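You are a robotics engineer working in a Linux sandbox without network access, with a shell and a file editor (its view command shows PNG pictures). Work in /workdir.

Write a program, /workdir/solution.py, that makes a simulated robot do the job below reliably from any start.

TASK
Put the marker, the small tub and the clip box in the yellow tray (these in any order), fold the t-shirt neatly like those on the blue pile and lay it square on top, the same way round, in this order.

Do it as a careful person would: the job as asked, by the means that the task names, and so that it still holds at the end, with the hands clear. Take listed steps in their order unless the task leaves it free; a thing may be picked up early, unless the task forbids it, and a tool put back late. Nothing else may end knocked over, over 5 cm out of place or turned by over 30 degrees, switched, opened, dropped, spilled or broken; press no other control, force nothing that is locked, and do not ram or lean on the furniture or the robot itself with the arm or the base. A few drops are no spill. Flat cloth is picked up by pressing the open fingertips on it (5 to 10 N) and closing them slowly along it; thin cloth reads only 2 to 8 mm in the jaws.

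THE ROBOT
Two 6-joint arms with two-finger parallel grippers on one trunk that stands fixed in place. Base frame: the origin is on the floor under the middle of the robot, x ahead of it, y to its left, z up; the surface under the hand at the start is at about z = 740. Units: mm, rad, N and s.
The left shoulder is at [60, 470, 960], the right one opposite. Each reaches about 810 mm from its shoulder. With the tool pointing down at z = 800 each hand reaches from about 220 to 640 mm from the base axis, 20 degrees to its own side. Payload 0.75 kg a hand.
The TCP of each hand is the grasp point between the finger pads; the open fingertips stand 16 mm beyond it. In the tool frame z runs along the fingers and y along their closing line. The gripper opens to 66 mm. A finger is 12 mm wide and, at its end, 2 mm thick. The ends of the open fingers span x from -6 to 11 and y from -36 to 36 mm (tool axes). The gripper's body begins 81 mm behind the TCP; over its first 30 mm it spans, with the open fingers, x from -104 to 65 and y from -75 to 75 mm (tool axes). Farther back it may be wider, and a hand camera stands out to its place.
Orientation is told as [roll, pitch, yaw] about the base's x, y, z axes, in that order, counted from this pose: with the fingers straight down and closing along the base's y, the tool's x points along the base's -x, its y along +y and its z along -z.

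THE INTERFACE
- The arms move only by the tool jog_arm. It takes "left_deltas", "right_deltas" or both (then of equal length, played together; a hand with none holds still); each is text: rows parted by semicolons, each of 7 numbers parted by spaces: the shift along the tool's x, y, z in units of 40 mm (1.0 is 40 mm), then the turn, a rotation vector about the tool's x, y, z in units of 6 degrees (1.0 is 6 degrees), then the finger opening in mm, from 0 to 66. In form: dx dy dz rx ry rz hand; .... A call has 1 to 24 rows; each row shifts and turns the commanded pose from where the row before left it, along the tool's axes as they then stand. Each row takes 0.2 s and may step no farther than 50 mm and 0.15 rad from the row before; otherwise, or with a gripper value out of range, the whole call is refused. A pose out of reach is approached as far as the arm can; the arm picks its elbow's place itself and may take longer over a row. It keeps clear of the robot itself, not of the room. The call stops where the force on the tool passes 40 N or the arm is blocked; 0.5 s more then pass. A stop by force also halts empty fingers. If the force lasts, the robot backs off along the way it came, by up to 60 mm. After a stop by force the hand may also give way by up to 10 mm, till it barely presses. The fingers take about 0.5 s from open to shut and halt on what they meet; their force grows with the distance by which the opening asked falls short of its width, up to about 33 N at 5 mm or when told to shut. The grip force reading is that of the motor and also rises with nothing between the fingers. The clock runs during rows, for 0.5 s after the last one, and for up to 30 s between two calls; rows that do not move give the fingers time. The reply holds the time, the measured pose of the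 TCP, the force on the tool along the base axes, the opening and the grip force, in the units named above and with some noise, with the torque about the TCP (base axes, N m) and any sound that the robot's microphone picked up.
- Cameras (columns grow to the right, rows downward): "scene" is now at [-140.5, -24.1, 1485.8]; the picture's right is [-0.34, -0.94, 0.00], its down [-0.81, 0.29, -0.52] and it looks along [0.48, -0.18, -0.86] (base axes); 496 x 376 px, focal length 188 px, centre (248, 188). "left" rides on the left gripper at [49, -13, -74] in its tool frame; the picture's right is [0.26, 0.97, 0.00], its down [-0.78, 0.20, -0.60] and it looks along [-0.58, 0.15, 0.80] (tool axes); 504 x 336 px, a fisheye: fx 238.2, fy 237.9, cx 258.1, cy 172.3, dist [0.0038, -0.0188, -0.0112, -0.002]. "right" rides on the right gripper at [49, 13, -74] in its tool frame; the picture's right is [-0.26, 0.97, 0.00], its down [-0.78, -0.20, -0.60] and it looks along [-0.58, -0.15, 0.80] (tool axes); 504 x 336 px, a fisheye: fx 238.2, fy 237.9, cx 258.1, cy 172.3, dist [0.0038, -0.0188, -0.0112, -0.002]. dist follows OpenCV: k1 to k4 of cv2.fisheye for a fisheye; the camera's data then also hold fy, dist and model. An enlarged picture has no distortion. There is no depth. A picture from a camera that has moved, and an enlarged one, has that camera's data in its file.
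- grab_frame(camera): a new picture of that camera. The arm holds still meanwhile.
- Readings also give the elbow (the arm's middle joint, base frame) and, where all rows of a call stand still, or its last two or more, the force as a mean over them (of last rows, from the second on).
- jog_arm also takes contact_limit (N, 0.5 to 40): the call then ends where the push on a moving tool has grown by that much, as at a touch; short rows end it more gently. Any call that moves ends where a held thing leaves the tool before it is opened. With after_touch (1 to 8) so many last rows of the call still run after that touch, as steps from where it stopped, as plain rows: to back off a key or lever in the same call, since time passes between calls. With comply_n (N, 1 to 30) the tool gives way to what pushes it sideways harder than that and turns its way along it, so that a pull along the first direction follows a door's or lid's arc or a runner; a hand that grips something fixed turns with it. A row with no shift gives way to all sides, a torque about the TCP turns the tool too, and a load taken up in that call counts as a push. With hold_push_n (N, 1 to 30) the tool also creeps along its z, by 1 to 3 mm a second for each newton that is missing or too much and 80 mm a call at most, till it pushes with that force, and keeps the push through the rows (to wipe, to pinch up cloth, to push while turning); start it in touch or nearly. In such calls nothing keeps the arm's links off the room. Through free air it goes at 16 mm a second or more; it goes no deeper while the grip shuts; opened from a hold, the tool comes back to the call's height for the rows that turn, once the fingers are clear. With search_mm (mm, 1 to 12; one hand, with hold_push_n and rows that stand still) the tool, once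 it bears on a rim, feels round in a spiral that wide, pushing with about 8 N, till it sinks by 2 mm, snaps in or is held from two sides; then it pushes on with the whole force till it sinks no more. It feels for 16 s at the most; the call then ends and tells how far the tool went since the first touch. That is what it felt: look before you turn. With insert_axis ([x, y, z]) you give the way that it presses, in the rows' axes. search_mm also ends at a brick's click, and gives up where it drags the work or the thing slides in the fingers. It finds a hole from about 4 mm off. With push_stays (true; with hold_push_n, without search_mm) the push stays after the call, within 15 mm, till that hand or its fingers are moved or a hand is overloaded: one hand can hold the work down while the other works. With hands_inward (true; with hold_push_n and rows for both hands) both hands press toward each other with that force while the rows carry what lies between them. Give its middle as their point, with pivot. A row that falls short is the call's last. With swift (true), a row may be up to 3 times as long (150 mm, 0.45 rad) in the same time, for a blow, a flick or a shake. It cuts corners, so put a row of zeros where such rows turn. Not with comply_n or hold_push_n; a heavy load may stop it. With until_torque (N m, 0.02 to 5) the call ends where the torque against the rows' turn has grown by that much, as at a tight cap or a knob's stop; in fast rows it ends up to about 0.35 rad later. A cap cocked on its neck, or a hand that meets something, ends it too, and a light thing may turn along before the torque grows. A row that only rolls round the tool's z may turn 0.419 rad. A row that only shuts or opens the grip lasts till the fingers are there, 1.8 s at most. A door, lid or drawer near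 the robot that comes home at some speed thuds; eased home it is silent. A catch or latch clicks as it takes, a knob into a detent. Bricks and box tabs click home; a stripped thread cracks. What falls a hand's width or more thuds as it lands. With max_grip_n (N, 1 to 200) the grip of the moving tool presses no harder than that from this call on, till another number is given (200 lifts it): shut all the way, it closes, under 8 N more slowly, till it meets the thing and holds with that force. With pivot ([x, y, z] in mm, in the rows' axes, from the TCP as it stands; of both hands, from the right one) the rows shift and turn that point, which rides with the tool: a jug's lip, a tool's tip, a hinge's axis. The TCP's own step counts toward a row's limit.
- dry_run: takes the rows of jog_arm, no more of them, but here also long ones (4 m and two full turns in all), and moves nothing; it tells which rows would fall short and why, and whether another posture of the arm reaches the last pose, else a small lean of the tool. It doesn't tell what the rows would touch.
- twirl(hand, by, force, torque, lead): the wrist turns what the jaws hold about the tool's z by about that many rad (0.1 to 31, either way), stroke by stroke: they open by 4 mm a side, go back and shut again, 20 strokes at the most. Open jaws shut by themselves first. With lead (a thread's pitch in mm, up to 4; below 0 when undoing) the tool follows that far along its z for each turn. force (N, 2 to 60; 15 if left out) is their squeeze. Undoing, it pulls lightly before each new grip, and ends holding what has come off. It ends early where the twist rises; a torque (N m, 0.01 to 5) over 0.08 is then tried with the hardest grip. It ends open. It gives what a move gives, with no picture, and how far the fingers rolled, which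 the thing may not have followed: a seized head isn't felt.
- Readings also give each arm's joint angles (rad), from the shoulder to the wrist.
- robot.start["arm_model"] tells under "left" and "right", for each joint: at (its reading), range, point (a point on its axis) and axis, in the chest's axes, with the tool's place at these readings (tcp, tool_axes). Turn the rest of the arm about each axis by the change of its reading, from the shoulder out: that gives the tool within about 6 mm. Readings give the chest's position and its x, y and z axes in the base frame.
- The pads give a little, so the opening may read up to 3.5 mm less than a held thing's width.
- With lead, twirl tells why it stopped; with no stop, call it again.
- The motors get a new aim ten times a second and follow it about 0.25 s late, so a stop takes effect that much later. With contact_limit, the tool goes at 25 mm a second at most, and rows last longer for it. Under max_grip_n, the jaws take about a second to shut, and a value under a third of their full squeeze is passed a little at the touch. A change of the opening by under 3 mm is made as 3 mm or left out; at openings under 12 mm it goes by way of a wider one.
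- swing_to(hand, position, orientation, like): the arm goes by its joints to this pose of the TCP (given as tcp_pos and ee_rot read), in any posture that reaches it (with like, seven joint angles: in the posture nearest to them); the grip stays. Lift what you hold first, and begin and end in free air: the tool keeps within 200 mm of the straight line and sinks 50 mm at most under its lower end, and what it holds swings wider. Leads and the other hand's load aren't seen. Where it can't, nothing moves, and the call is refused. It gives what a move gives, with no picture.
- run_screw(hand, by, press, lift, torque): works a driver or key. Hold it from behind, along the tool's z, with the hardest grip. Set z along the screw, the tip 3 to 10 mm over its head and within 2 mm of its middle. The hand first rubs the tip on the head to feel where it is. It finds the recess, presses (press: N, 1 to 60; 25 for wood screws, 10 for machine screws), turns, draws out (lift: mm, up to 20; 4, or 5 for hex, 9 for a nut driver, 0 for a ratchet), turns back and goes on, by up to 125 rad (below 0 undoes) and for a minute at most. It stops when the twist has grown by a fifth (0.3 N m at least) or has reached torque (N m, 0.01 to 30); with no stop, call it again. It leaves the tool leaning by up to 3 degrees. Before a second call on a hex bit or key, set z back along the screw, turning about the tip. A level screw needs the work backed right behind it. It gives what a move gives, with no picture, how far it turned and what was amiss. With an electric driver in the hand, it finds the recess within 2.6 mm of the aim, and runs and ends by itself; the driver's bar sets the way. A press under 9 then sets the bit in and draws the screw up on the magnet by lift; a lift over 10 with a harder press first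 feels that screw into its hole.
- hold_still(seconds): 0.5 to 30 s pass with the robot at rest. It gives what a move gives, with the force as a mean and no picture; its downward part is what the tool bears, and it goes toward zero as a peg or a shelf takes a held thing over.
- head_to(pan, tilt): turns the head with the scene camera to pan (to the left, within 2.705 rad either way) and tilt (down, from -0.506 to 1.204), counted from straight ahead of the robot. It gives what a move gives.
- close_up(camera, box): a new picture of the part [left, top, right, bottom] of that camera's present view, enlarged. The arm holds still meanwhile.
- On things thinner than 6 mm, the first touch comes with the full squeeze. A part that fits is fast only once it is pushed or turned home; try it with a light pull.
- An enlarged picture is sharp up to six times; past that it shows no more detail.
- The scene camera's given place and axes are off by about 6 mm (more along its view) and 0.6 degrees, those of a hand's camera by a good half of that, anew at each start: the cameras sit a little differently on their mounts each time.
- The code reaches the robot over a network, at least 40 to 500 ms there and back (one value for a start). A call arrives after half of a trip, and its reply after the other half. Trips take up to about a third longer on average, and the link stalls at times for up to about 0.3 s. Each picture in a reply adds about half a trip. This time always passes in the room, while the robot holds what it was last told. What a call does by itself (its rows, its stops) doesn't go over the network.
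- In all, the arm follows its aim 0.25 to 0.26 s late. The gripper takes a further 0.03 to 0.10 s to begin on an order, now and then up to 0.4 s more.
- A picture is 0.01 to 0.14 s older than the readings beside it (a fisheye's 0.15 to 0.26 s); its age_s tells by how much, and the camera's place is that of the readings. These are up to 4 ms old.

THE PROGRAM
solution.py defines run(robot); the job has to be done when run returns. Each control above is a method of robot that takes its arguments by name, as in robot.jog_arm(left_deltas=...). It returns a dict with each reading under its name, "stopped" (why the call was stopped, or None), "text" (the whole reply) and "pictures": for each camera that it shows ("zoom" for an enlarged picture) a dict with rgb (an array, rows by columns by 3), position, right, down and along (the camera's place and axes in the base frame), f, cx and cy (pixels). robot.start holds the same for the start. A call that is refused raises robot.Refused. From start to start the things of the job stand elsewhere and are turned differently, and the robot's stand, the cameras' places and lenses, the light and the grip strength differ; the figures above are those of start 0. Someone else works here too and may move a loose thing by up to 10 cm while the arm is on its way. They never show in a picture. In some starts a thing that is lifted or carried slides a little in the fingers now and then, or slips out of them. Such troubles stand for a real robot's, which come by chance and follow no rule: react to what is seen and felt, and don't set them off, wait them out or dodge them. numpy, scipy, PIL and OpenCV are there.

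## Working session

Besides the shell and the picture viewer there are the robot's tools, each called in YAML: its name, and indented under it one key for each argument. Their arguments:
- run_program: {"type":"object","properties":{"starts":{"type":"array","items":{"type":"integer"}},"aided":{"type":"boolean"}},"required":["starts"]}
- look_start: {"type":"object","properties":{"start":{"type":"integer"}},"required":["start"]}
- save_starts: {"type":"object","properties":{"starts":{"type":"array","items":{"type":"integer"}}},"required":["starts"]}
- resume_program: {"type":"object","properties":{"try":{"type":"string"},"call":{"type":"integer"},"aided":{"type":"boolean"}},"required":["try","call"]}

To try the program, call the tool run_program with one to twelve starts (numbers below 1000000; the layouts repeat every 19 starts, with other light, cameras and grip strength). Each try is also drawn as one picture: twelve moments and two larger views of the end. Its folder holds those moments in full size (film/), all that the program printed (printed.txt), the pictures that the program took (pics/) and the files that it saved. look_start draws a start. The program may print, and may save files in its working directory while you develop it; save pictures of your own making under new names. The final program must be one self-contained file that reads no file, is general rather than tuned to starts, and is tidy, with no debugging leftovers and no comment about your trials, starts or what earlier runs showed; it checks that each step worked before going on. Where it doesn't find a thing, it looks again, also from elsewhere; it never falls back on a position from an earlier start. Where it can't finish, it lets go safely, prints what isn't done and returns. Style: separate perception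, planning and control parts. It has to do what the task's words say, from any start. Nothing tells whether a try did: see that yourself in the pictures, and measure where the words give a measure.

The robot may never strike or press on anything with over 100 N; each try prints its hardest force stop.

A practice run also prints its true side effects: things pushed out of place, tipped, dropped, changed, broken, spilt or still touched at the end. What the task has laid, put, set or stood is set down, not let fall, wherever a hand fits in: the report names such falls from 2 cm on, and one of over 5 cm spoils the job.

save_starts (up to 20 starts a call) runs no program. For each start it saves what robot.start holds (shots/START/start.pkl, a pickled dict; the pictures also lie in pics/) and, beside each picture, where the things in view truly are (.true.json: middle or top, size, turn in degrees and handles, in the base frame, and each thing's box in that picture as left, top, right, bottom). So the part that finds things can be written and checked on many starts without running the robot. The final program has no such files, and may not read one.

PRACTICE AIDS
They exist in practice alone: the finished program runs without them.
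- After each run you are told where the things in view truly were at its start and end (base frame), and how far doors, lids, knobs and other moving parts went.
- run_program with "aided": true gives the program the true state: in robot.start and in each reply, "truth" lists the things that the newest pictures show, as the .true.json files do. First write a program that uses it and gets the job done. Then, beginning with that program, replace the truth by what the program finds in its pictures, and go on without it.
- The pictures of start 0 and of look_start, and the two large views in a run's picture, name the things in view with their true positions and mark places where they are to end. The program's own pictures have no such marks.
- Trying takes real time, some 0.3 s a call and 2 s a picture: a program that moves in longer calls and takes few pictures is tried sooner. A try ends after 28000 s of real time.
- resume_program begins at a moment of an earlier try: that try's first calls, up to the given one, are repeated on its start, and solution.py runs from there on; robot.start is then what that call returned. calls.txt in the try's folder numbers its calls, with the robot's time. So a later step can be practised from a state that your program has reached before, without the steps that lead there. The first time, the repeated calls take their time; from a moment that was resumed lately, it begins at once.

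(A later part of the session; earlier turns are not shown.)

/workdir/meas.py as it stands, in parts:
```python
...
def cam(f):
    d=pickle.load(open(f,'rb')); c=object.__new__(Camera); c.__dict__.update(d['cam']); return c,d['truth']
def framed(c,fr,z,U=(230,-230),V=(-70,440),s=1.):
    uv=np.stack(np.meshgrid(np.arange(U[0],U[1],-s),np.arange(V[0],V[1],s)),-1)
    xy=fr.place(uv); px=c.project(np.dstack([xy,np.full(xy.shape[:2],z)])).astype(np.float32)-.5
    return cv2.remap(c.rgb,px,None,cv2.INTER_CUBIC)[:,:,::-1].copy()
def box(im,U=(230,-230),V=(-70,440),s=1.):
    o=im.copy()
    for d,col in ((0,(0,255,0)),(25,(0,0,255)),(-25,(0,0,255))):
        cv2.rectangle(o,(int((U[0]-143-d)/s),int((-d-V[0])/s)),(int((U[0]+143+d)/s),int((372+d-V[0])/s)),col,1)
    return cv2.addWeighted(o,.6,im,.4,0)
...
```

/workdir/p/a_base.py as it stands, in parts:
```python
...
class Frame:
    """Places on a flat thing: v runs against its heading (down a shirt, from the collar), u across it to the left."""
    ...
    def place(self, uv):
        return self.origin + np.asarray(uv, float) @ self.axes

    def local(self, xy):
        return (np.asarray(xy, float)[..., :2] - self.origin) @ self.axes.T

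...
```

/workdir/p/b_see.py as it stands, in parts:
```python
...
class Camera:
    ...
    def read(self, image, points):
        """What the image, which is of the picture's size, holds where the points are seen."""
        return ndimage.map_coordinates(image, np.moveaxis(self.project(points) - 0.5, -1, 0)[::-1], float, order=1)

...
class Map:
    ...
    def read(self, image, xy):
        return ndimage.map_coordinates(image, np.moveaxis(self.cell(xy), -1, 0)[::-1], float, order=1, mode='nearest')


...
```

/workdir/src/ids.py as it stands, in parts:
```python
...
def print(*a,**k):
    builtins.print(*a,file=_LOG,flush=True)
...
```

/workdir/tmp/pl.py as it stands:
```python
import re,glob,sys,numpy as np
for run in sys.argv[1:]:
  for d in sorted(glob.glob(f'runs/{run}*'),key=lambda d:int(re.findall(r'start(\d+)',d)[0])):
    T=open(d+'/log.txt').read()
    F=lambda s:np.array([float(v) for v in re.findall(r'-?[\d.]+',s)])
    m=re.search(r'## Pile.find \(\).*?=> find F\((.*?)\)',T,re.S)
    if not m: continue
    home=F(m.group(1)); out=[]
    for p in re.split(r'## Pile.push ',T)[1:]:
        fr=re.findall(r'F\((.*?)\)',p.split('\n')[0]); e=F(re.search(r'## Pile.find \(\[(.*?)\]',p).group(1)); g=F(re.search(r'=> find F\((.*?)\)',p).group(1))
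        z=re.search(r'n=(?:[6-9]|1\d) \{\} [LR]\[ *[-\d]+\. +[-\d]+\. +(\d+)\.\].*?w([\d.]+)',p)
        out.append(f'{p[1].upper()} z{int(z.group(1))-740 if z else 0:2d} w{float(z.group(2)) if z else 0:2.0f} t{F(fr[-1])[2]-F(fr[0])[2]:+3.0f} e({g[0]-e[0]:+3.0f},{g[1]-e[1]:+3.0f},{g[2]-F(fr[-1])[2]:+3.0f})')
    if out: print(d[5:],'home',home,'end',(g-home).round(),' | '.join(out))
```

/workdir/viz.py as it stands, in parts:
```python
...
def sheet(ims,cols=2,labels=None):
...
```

View /workdir/tmp/b.png

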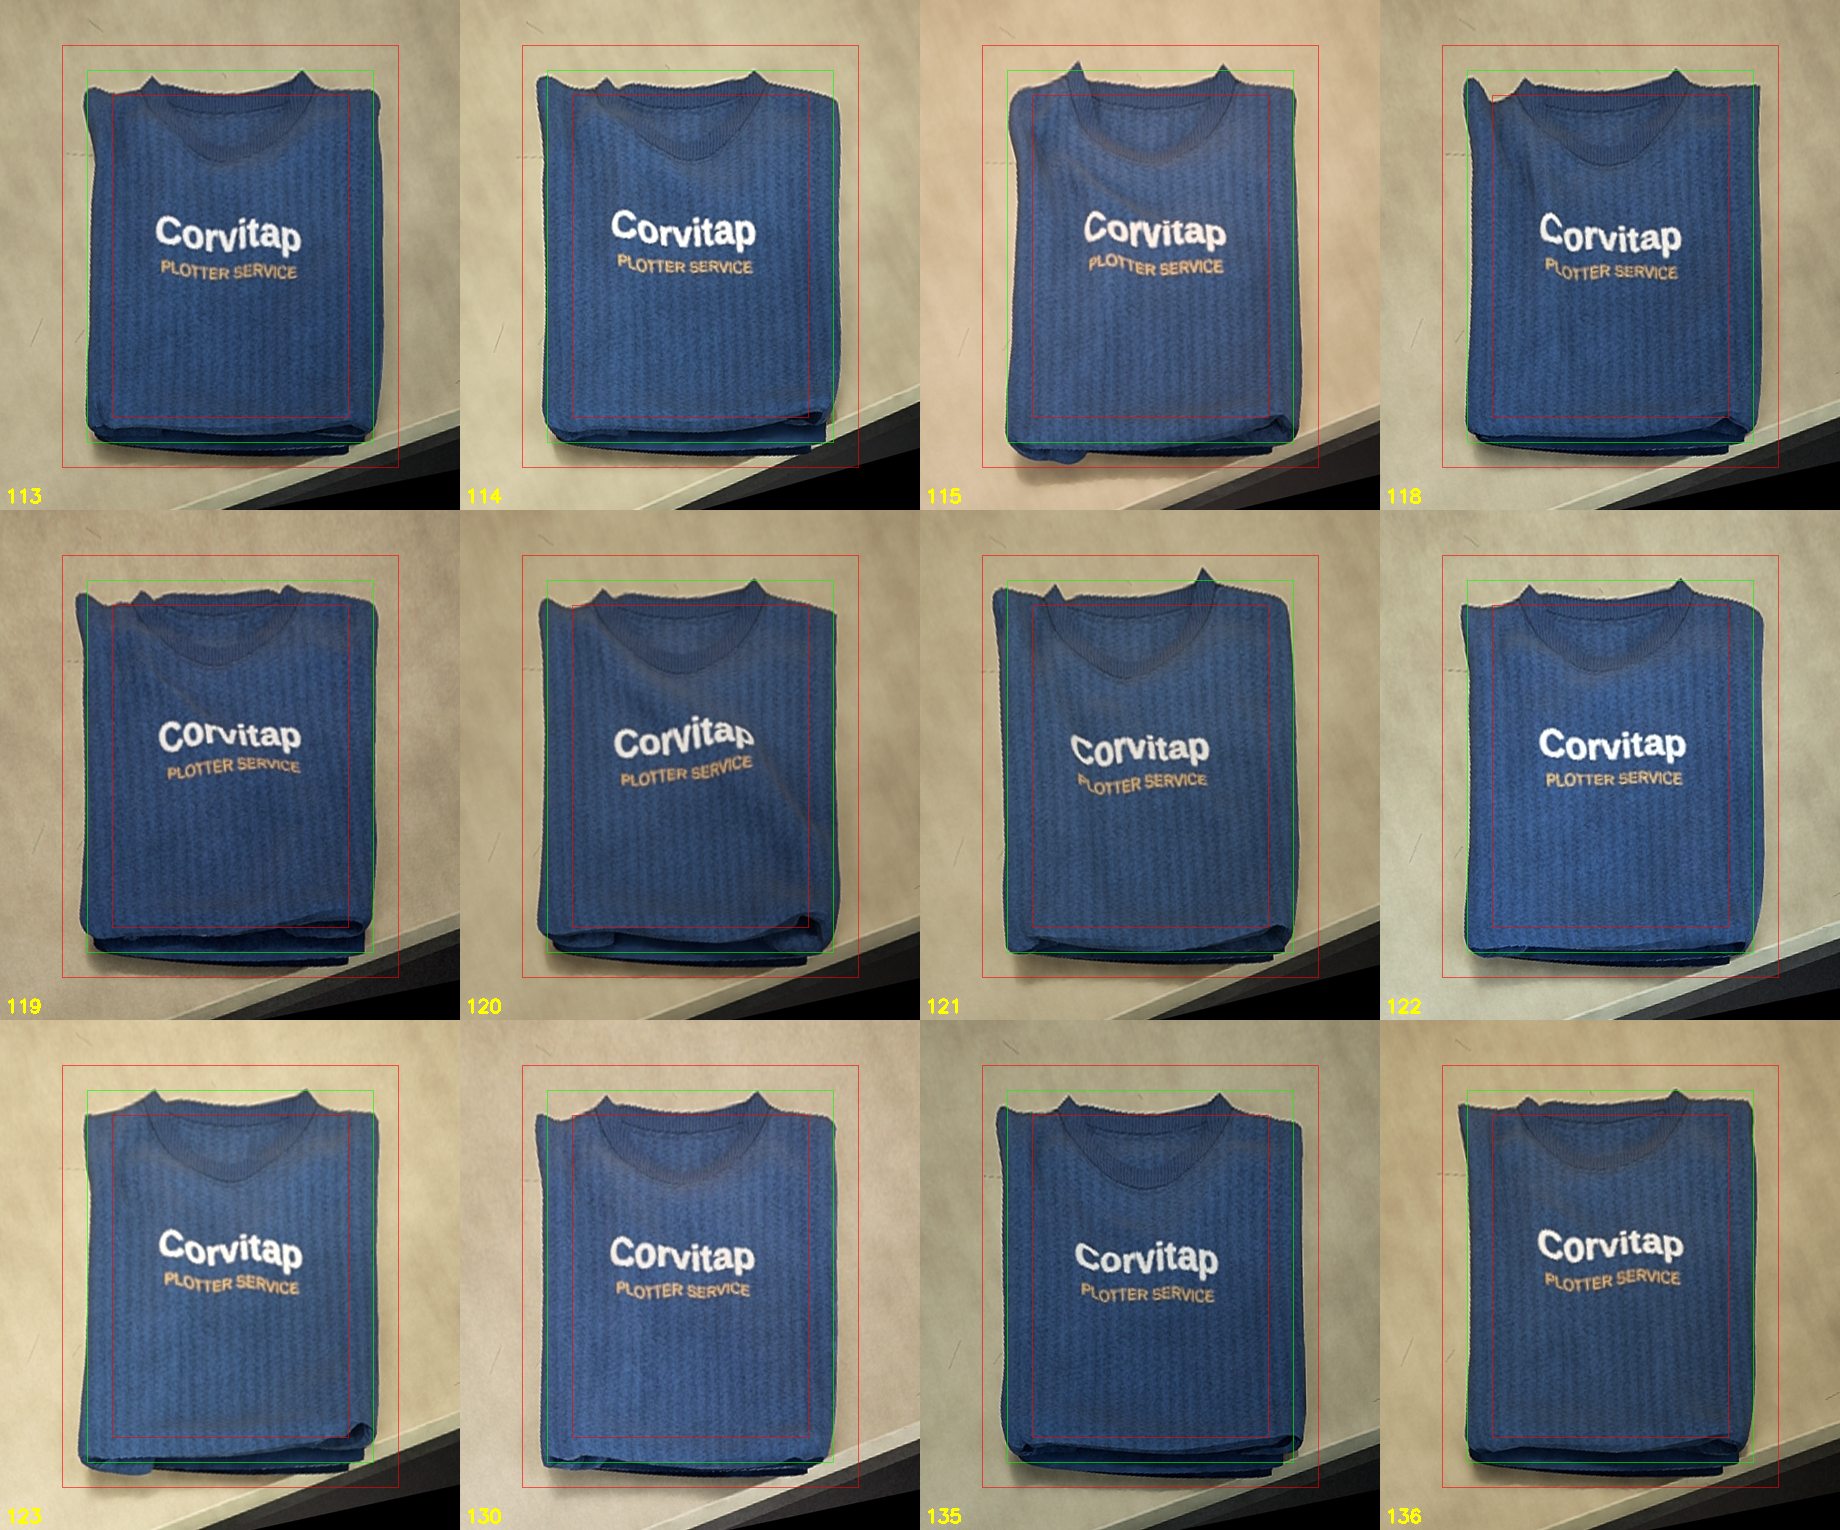

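```bash
cd /workdir && grep -n -B14 -A14 "stopped in row" runs/039_start119/log.txt | cut -c1-330; echo; grep -n -B8 -A6 "stopped in row" runs/038_start108/log.txt | cut -c1-330; python3 tmp/pl.py 039
```

```text
243-  #227 t=353.7 r=1540 n=5 {} L[361.  18. 918.] e[ -2.   2. -27.] a[2. 1. 0.] F[ 1. -0. -3.] w21.6 R[ 579. -123.  915.] e[ -1.  -4. -27.] a[-1.  2.  0.] F[6. 4. 0.] w22.0 
244-  #228 t=356.2 r=1544 n=8 {'swift': True} L[340. 477. 972.] e[ 0. -3. -8.] a[-0.  2. -0.] F[ 4.  0. -0.] w21.6 R[ 343. -477.  974.] e[ 3.  3. -6.] a[0. 1. 1.] F[4. 1. 1.] w22.0 
245-LAID F(641,-261;-19.7) print in pile frame [  6.7 -27. ] 0.4
246-=> lay_on_pile None
247-## Pile.put_back () call 229 t 356.2 real 1545
248-## Pile.find ([ 438.9 -194.4]) call 229 t 356.2 real 1545
249-=> find F(439,-195;-20.1)
250-PILE [([440.0, -194.0, 769.0], -20.0), ([454.0, -187.0, 749.0], -23.0)]
251-## Pile.push (left, (F(414,-33;-20.1), F(400,-47;-16.7), F(387,-61;-13.2), F(375,-77;-9.7), F(364,-93;-6.3), F(354,-109;-2.8), F(345,-126;0.7))) call 230 t 356.2 real 1545
252-  #231 t=359.8 r=1547 n=6 {'swift': True} L[429.  20. 917.] e[-2.  6. -3.] a[1. 0. 1.] F[-4.  5. -2.] w65.6 
253-  #232 t=361.4 r=1548 n=3 {} L[428.  11. 789.] e[-0.  4.  4.] a[1. 0. 0.] F[ 1. -0.  1.] w65.6 
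254-  #233 t=362.5 r=1549 n=1 {} L[428.   6. 784.] e[ 0.  0. -1.] a[-0. -0.  0.] F[ 0. -1.  2.] w65.6 
255-  #234 t=363.8 r=1550 n=2 {} L[426.   6. 748.] e[-2.  1. -3.] a[-0.  0.  0.] F[-3.  3.  2.] w65.6 
256-  #235 t=364.9 r=1550 n=1 {} L[428.   4. 749.] e[ 0. -0. -2.] a[-0. -0. -0.] F[-5.  5.  2.] w65.6 
257:  #236 t=367.1 r=1572 n=8 {} L[396. -61. 749.] e[0. 0. 0.] a[0. 0. 0.] F[-2.  4.  0.] w65.6 stopped in row 7 (left hand): the force on the tool passed its limit at 40 N (the readings are from after the stop); the commanded pose is now the measured one
258-  #237 t=369.0 r=1579 n=5 {} L[393. -14. 915.] e[ -2.   2. -13.] a[1. 1. 0.] F[-0. -1. -3.] w65.6 
259-=> push None
260-## Pile.find ([ 426.  -268.5]) call 237 t 369.0 real 1579
261-  #238 t=371.1 r=1581 n=6 {'swift': True} L[343. 475. 977.] e[ 3. -5. -3.] a[-2.  0. -1.] F[5. 0. 0.] w65.6 
262-=> find F(430,-221;-9.9)
263-PILE [([431.0, -221.0, 769.0], -10.0), ([447.0, -219.0, 749.0], -13.0)]
264-## Pile.push (right, (F(389,-69;-9.9), F(369,-102;-3.3), F(352,-138;3.3), F(340,-176;9.9), F(332,-215;16.5), F(329,-254;23.0), F(330,-294;29.6))) call 239 t 371.1 real 1582
265-  #240 t=374.4 r=1585 n=7 {'swift': True} R[395. -21. 915.] e[-3. -2. -5.] a[-1.  2.  1.] F[-3. -8. -2.] w65.9 
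266-  #241 t=375.9 r=1586 n=3 {} R[390. -29. 782.] e[-7. -2. -3.] a[-1.  2.  0.] F[-5. -7. -0.] w65.9 
267-  #242 t=377.1 r=1587 n=1 {} R[397. -26. 782.] e[ 0.  1. -3.] a[-0.  0.  0.] F[-4. -5.  1.] w65.9 
268-  #243 t=378.4 r=1588 n=2 {} R[397. -28. 749.] e[ 1.  1. -2.] a[ 0. -0. -0.] F[-6. -9.  1.] w65.9 
269-  #244 t=382.2 r=1650 n=14 {} R[ 333. -288.  747.] e[ 3.  6. -3.] a[ 1. -1. -0.] F[1. 4. 5.] w65.9 
270-  #245 t=384.1 r=1658 n=5 {} R[ 314. -256.  917.] e[  6.  -1. -13.] a[-1.  0. -0.] F[ 1. -0. -2.] w65.9 
271-=> push None

230-PILE [([441.0, -195.0, 769.0], -21.0), ([454.0, -188.0, 749.0], -23.0)]
231-## Pile.push (left, (F(452,-45;-20.1), F(444,-57;-18.4), F(435,-69;-16.7), F(427,-81;-14.9), F(419,-94;-13.2), F(412,-107;-11.4), F(405,-120;-9.7))) call 217 t 292.8 real 2092
232-  #218 t=295.5 r=2097 n=6 {'swift': True} L[467.   8. 918.] e[-2.  6. -2.] a[1. 1. 1.] F[-8.  6. -0.] w65.6 
233-  #219 t=296.8 r=2098 n=3 {} L[466.  -2. 788.] e[-0.  3.  3.] a[1. 0. 0.] F[ 0. -1.  1.] w65.6 
234-  #220 t=297.7 r=2099 n=1 {} L[465.  -4. 780.] e[-2.  1. -5.] a[ 0.  1. -0.] F[-2.  1.  2.] w65.6 
235-  #221 t=298.6 r=2100 n=1 {} L[466.  -6. 781.] e[-1. -0. -4.] a[-0.  0.  0.] F[-0.  0.  2.] w65.6 
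236-  #222 t=299.7 r=2101 n=2 {} L[468.  -7. 755.] e[ 2. -0.  4.] a[-0. -1.  0.] F[ 2. -1.  2.] w65.6 
237-  #223 t=300.6 r=2101 n=1 {} L[465.  -6. 746.] e[-1.  2. -5.] a[ 0.  0. -0.] F[-8.  6.  2.] w65.6 
238:  #224 t=302.9 r=2134 n=8 {} L[ 420. -100.  748.] e[0. 0. 0.] a[0. 0. 0.] F[-2.  3. -0.] w65.6 stopped in row 8 (left hand): the force on the tool passed its limit at 40 N (the readings are from after the stop); the commanded pose is now the measured one
239-  #225 t=304.6 r=2142 n=5 {} L[426. -54. 916.] e[ -2.   2. -12.] a[ 1.  1. -0.] F[ 1. -0. -3.] w65.6 
240-=> push None
241-## Pile.find ([ 419.3 -267.3]) call 225 t 304.6 real 2142
242-  #226 t=306.6 r=2143 n=6 {'swift': True} L[343. 477. 975.] e[ 3. -3. -5.] a[-2. -0. -1.] F[5. 1. 1.] w65.6 
243-=> find F(424,-250;-7.6)
244-PILE [([426.0, -251.0, 769.0], -9.0), ([442.0, -251.0, 749.0], -11.0)]
039_start113 home [ 565.  -730.     1.2] end [2. 3. 4.] L z10 w66 t+17 e( +2, -2, +2) | R z 7 w66 t+26 e( -2, -6, +2) | R z 9 w66 t -8 e( +1, -1, +2) | R z 8 w66 t-20 e( +1, +3, +3)
039_start114 home [ 505.  -749.    -4.5] end [ 4. -2.  3.] L z 8 w66 t+17 e( -1, -3, +3) | R z 6 w66 t+23 e( -3, -5, +2) | R z 8 w66 t -8 e( +2, -0, +2) | R z 5 w66 t-20 e( +2, -1, +2)
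039_start115 home [ 565. -750.    7.] end [4. 3. 3.] L z 7 w66 t+17 e( -1, -2, +3) | R z 6 w66 t+25 e( -1, -4, +2) | R z 8 w66 t -5 e( +2, +1, +2) | R z 9 w66 t-16 e( +2, +3, +3)
039_start118 home [ 554.  -735.     7.9] end [0. 6. 3.] L z 5 w66 t+16 e( +2, +2, +3) | R z 6 w66 t+23 e( -2, -4, +2) | R z 8 w65 t -4 e( -2, +4, +3) | R z 8 w66 t-14 e( -1, +6, +2)
039_start119 home [ 543.  -707.   -13.8] end [2. 8. 5.] L z 9 w66 t+21 e( +4,+48,-11) | R z 7 w66 t+40 e( +0, -1, +1) | R z 5 w66 t-12 e( -2, +4, +1) | R z 5 w66 t-31 e( +3, +9, +2)
039_start120 home [ 590.  -759.    12.4] end [-2.  6. -2.] L z 6 w66 t+16 e( +0, -5, +2) | R z 7 w66 t+29 e( -4, -6, -5) | R z 8 w14 t +7 e( +4, +4, -1) | R z 8 w14 t-14 e( -3, +6, -3)
039_start121 home [ 535.  -759.    -6.5] end [3. 2. 5.] L z 5 w66 t+18 e( -4, +3, +2) | R z 6 w66 t+27 e( +0, -3, +2) | R z 8 w66 t-10 e( +0, -0, +2) | R z 5 w66 t-24 e( +2, +3, +4)
039_start122 home [ 629.  -752.   -10.6] end [-9. 18. -5.] L z 4 w66 t+20 e( -1, +1, +4) | R z 5 w14 t+34 e(+12,+20, +6) | R z 7 w66 t-26 e( -2, +6, +3) | R z19 w14 t-32 e(-11,+19, -5)
039_start123 home [ 531.  -717.   -15.7] end [ 8. -1.  6.] L z 7 w66 t+20 e( +0, +4, +2) | R z 5 w66 t+24 e( -6, +4, +2) | R z 9 w66 t-12 e( +4, -4, +3) | R z 8 w66 t-32 e( +1, +3, +2)
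039_start130 home [ 582.  -735.    16.4] end [-6.  2.  2.] L z10 w66 t+16 e( +3, -2, +4) | R z 6 w66 t+22 e( -5, -5, +2) | R z 9 w14 t -0 e( -2, +0, +3) | R z 7 w14 t-10 e( -7, +2, +2)
039_start135 home [ 546.  -738.    -1.2] end [0. 3. 5.] L z17 w66 t+17 e(+12, +2, +1) | R z 5 w66 t+23 e( -5, +0, +3) | R z 8 w66 t -8 e( -4, +6, +3) | R z 9 w66 t-20 e( -0, +3, +3)
039_start136 home [ 593.  -718.     9.6] end [0. 3. 4.] L z16 w66 t+18 e(+13, +4, +1) | R z 6 w66 t+27 e( +1, -6, +1) | R z 7 w66 t -3 e( +3, -4, +1) | R z 9 w66 t-15 e( -1, +3, +2)
```

View /workdir/runs/039_start120/film.png

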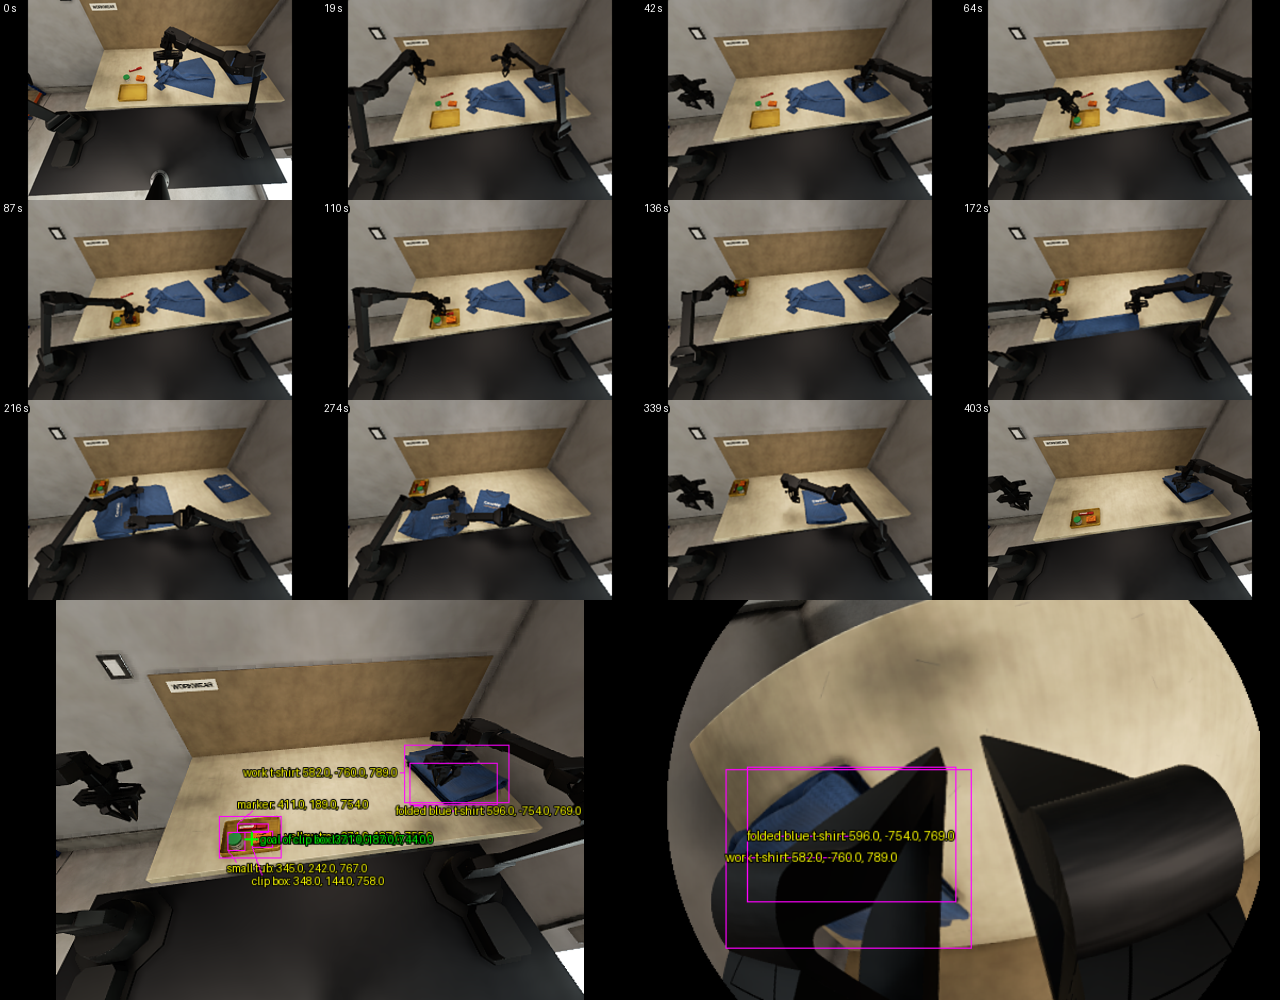

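```bash
cd /workdir && ls runs/039_start120/film; python3 -c "
import cv2,glob
for f in sorted(glob.glob('runs/039_start120/film/*')): print(f,cv2.imread(f).shape)"
```

```text
00_0s.png
01_19s.png
02_42s.png
03_64s.png
04_87s.png
05_110s.png
06_136s.png
07_172s.png
08_216s.png
09_274s.png
10_339s.png
11_403s.png
runs/039_start120/film/00_0s.png (400, 640, 3)
runs/039_start120/film/01_19s.png (400, 640, 3)
runs/039_start120/film/02_42s.png (400, 640, 3)
runs/039_start120/film/03_64s.png (400, 640, 3)
runs/039_start120/film/04_87s.png (400, 640, 3)
runs/039_start120/film/05_110s.png (400, 640, 3)
runs/039_start120/film/06_136s.png (400, 640, 3)
runs/039_start120/film/07_172s.png (400, 640, 3)
runs/039_start120/film/08_216s.png (400, 640, 3)
runs/039_start120/film/09_274s.png (400, 640, 3)
runs/039_start120/film/10_339s.png (400, 640, 3)
runs/039_start120/film/11_403s.png (400, 640, 3)
```

```bash
cd /workdir && cat > tmp/endv.py <<'EOF'
import sys; sys.path.insert(0,'.')
from meas import *
run=sys.argv[1]
ds=sorted(glob.glob(f'runs/{run}*'),key=lambda d:int(re.findall(r'start(\d+)',d)[0]))
ims=[];lab=[]
for d in ds:
    s=re.findall(r'start(\d+)',d)[0]
    f=sorted(glob.glob(d+'/m*_pile.pkl'))[-1]
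    c,T=cam(f); P=[t for t in T if t['name'].startswith('folded')]
    t=[t for t in T if t['name']=='work t-shirt'][0]
    p=max(P,key=lambda t:t['centre'][2])
    fr=Frame(p['centre'][:2],p['yaw']+90); fr=Frame(fr.place((0,-186)),fr.angle)
    print(s,p['centre'][2],'top',t['top_z']-779,'corners',fr.local(t['corners']).round().tolist(),'z',[q[2]-779 for q in t['corners']],'centre',fr.local(t['centre']).round(), {k:v for k,v in t.items() if k not in('name','centre','corners','top_z','own_corners','box','neck')})
    ims.append(box(framed(c,fr,792))); lab.append(s)
cv2.imwrite('tmp/b.png',sheet(ims,4,lab))
EOF
python3 tmp/endv.py 039
```

```text
Traceback (most recent call last):
  File "/workdir/tmp/endv.py", line 11, in <module>
    p=max(P,key=lambda t:t['centre'][2])
ValueError: max() iterable argument is empty
```

View /workdir/tmp/b.png

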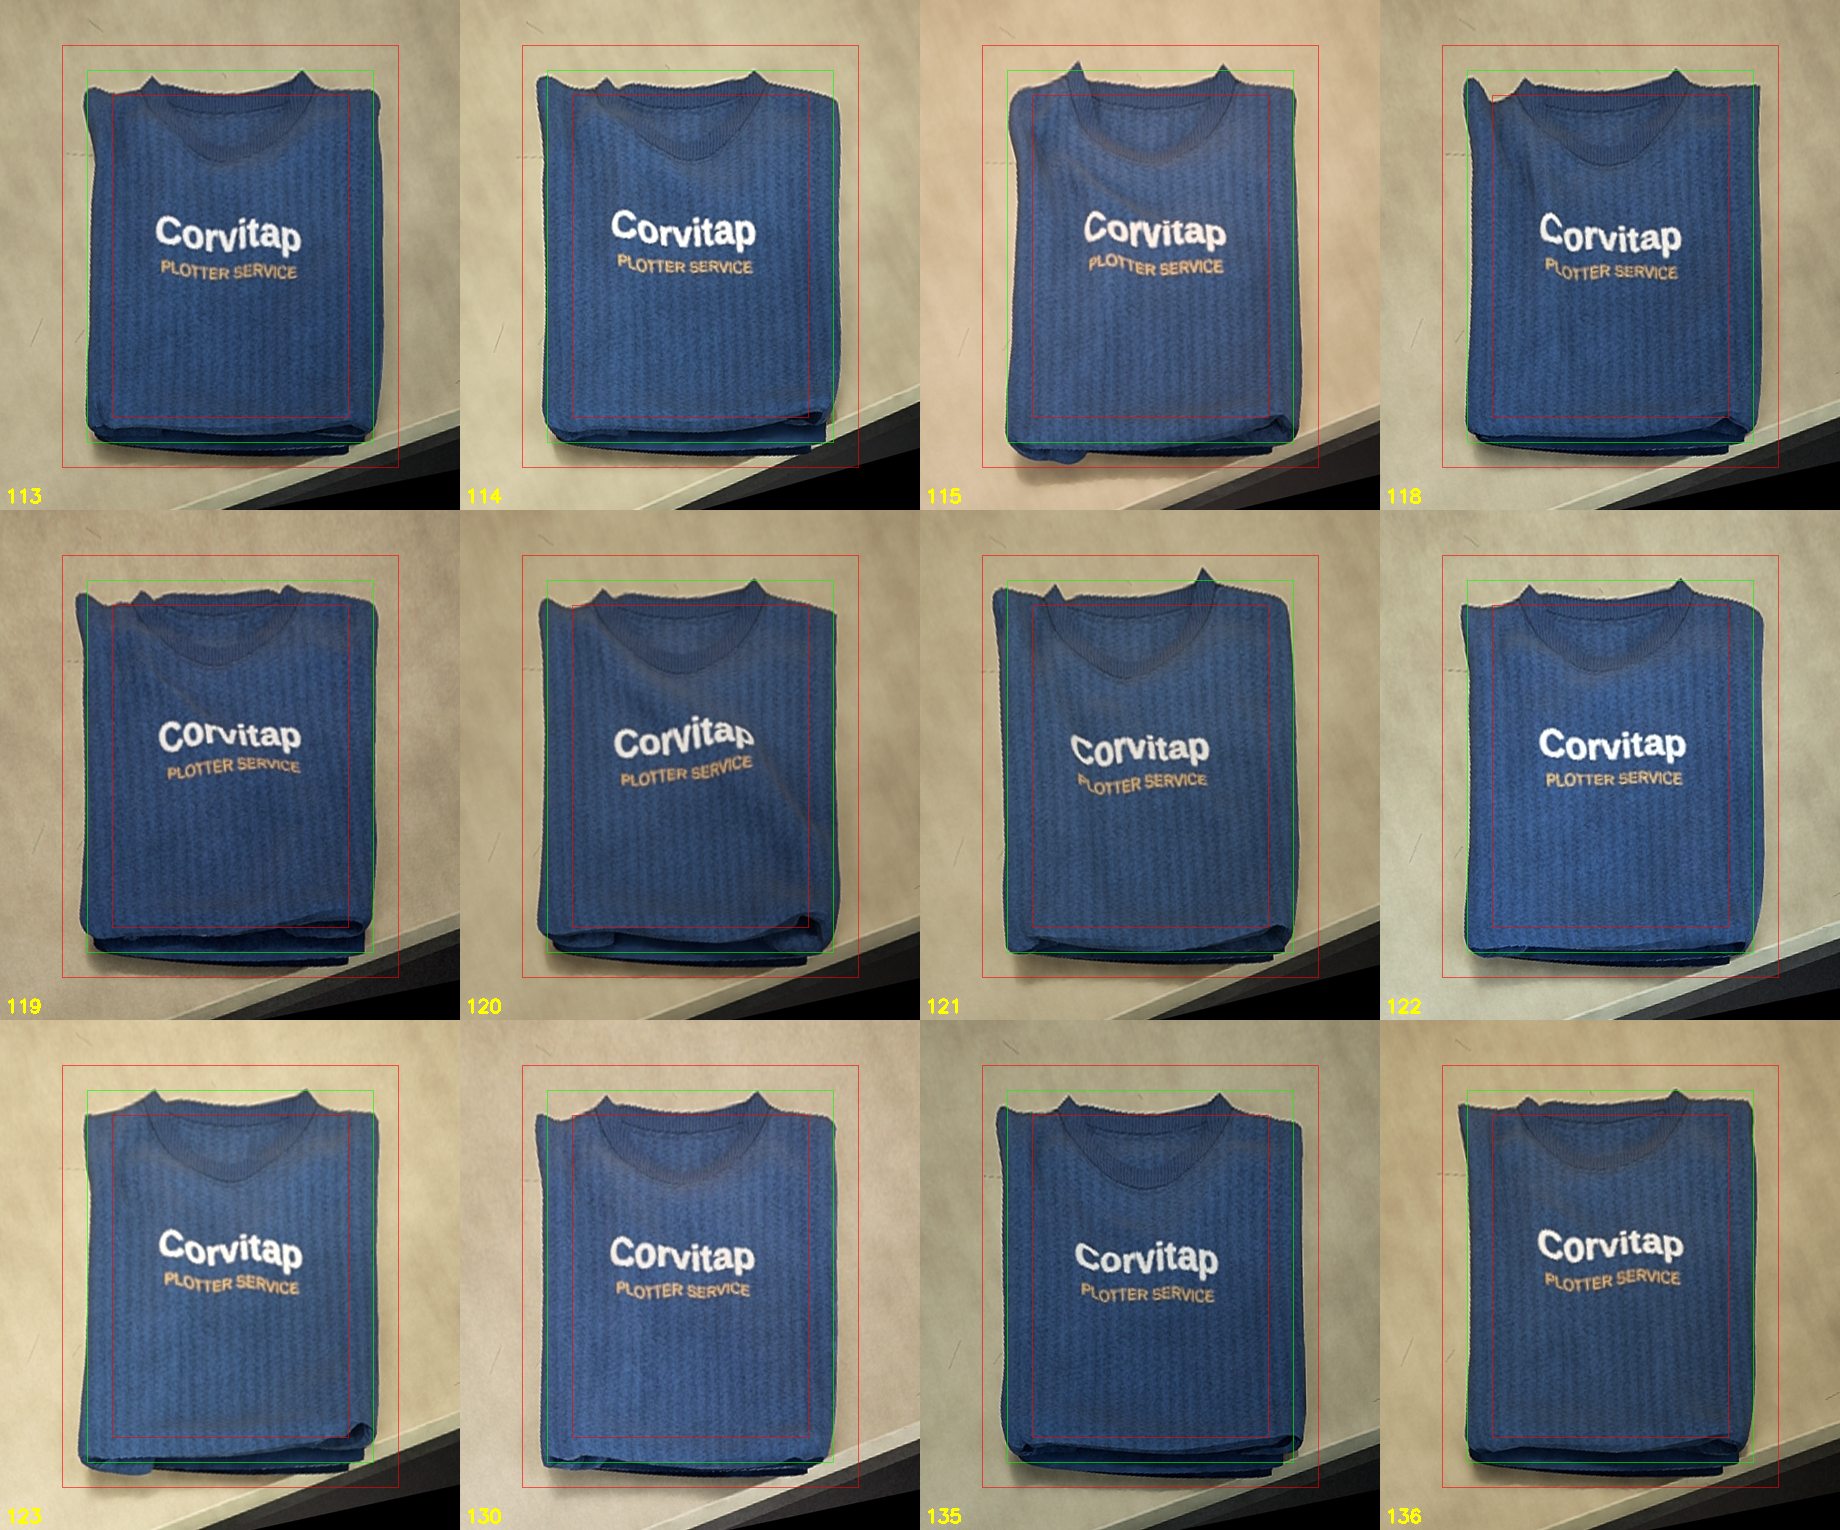

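```bash
cd /workdir && cat > tmp/ends.py <<'EOF'
END={'039':{113:(573,-726,-85),114:(512,-747,-92),115:(568,-745,-81),118:(555,-729,-80),119:(543,-702,-100),120:(596,-754,-77),121:(537,-755,-94),122:(624,-734,-106),123:(534,-719,-100),130:(575,-737,-75),135:(549,-734,-88),136:(593,-716,-78)}}
EOF
cat > tmp/endv.py <<'EOF'
import sys; sys.path.insert(0,'.')
from meas import *
exec(open('tmp/ends.py').read())
run=sys.argv[1]
ds=sorted(glob.glob(f'runs/{run}*'),key=lambda d:int(re.findall(r'start(\d+)',d)[0]))
ims=[];lab=[]
for d in ds:
    s=re.findall(r'start(\d+)',d)[0]
    f=sorted(glob.glob(d+'/m*_pile.pkl'))[-1]
    c,T=cam(f)
    t=[t for t in T if t['name']=='work t-shirt'][0]
    p=END[run][int(s)]
    fr=Frame(p[:2],p[2]+90); fr=Frame(fr.place((0,-186)),fr.angle)
    print(s,'top',t['top_z']-779,'corners',fr.local(t['corners']).round().tolist(),'z',[q[2]-779 for q in t['corners']],'centre',fr.local(t['centre']).round(), {k:v for k,v in t.items() if k not in('name','centre','corners','top_z','own_corners','box','neck')})
    ims.append(box(framed(c,fr,795))); lab.append(s)
cv2.imwrite('tmp/b.png',sheet(ims,4,lab))
EOF
python3 tmp/endv.py 039
```

```text
113 top 37.0 corners [[142.0, 358.0], [-143.0, 360.0], [-149.0, 29.0], [148.0, 33.0]] z [9.0, 21.0, 9.0, 16.0] centre [ -4. 198.] {'lies_open': 0.3}
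114 top 37.0 corners [[137.0, 360.0], [-138.0, 351.0], [-149.0, 24.0], [151.0, 20.0]] z [19.0, 21.0, 4.0, 20.0] centre [ -1. 193.] {'lies_open': 0.31}
115 top 46.0 corners [[143.0, 374.0], [-140.0, 373.0], [-144.0, 25.0], [139.0, 28.0]] z [13.0, 24.0, 14.0, 8.0] centre [ -3. 210.] {'lies_open': 0.31}
118 top 38.0 corners [[144.0, 360.0], [-137.0, 365.0], [-150.0, 23.0], [149.0, 30.0]] z [9.0, 17.0, 18.0, 14.0] centre [ -4. 198.] {'lies_open': 0.31}
119 top 42.0 corners [[-134.0, 352.0], [-143.0, 17.0], [156.0, 23.0], [143.0, 354.0]] z [19.0, 5.0, 15.0, 10.0] centre [  2. 192.] {'lies_open': 0.31}
120 top 51.0 corners [[147.0, 358.0], [-141.0, 368.0], [-148.0, 28.0], [152.0, 26.0]] z [18.0, 22.0, 2.0, 7.0] centre [ -3. 201.] {'lies_open': 0.31}
121 top 45.0 corners [[-136.0, 368.0], [-137.0, 28.0], [154.0, 33.0], [145.0, 367.0]] z [27.0, 13.0, 22.0, 11.0] centre [ -0. 203.] {'lies_open': 0.31}
122 top 38.0 corners [[-131.0, 375.0], [-155.0, 26.0], [146.0, 28.0], [140.0, 371.0]] z [33.0, -3.0, 14.0, 18.0] centre [ -7. 203.] {'lies_open': 0.32}
123 top 43.0 corners [[-141.0, 360.0], [-147.0, 25.0], [143.0, 23.0], [151.0, 372.0]] z [22.0, 7.0, 10.0, 17.0] centre [ -2. 202.] {'lies_open': 0.31}
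130 top 41.0 corners [[147.0, 373.0], [-131.0, 375.0], [-150.0, 36.0], [149.0, 24.0]] z [11.0, 20.0, 8.0, 13.0] centre [ -1. 207.] {'lies_open': 0.32}
135 top 38.0 corners [[132.0, 364.0], [-150.0, 360.0], [-155.0, 29.0], [153.0, 32.0]] z [14.0, 30.0, 8.0, 12.0] centre [ -6. 197.] {'lies_open': 0.31}
136 top 37.0 corners [[130.0, 360.0], [-139.0, 359.0], [-144.0, 8.0], [147.0, 24.0]] z [13.0, 16.0, 12.0, 20.0] centre [ -8. 193.] {'lies_open': 0.31}
```

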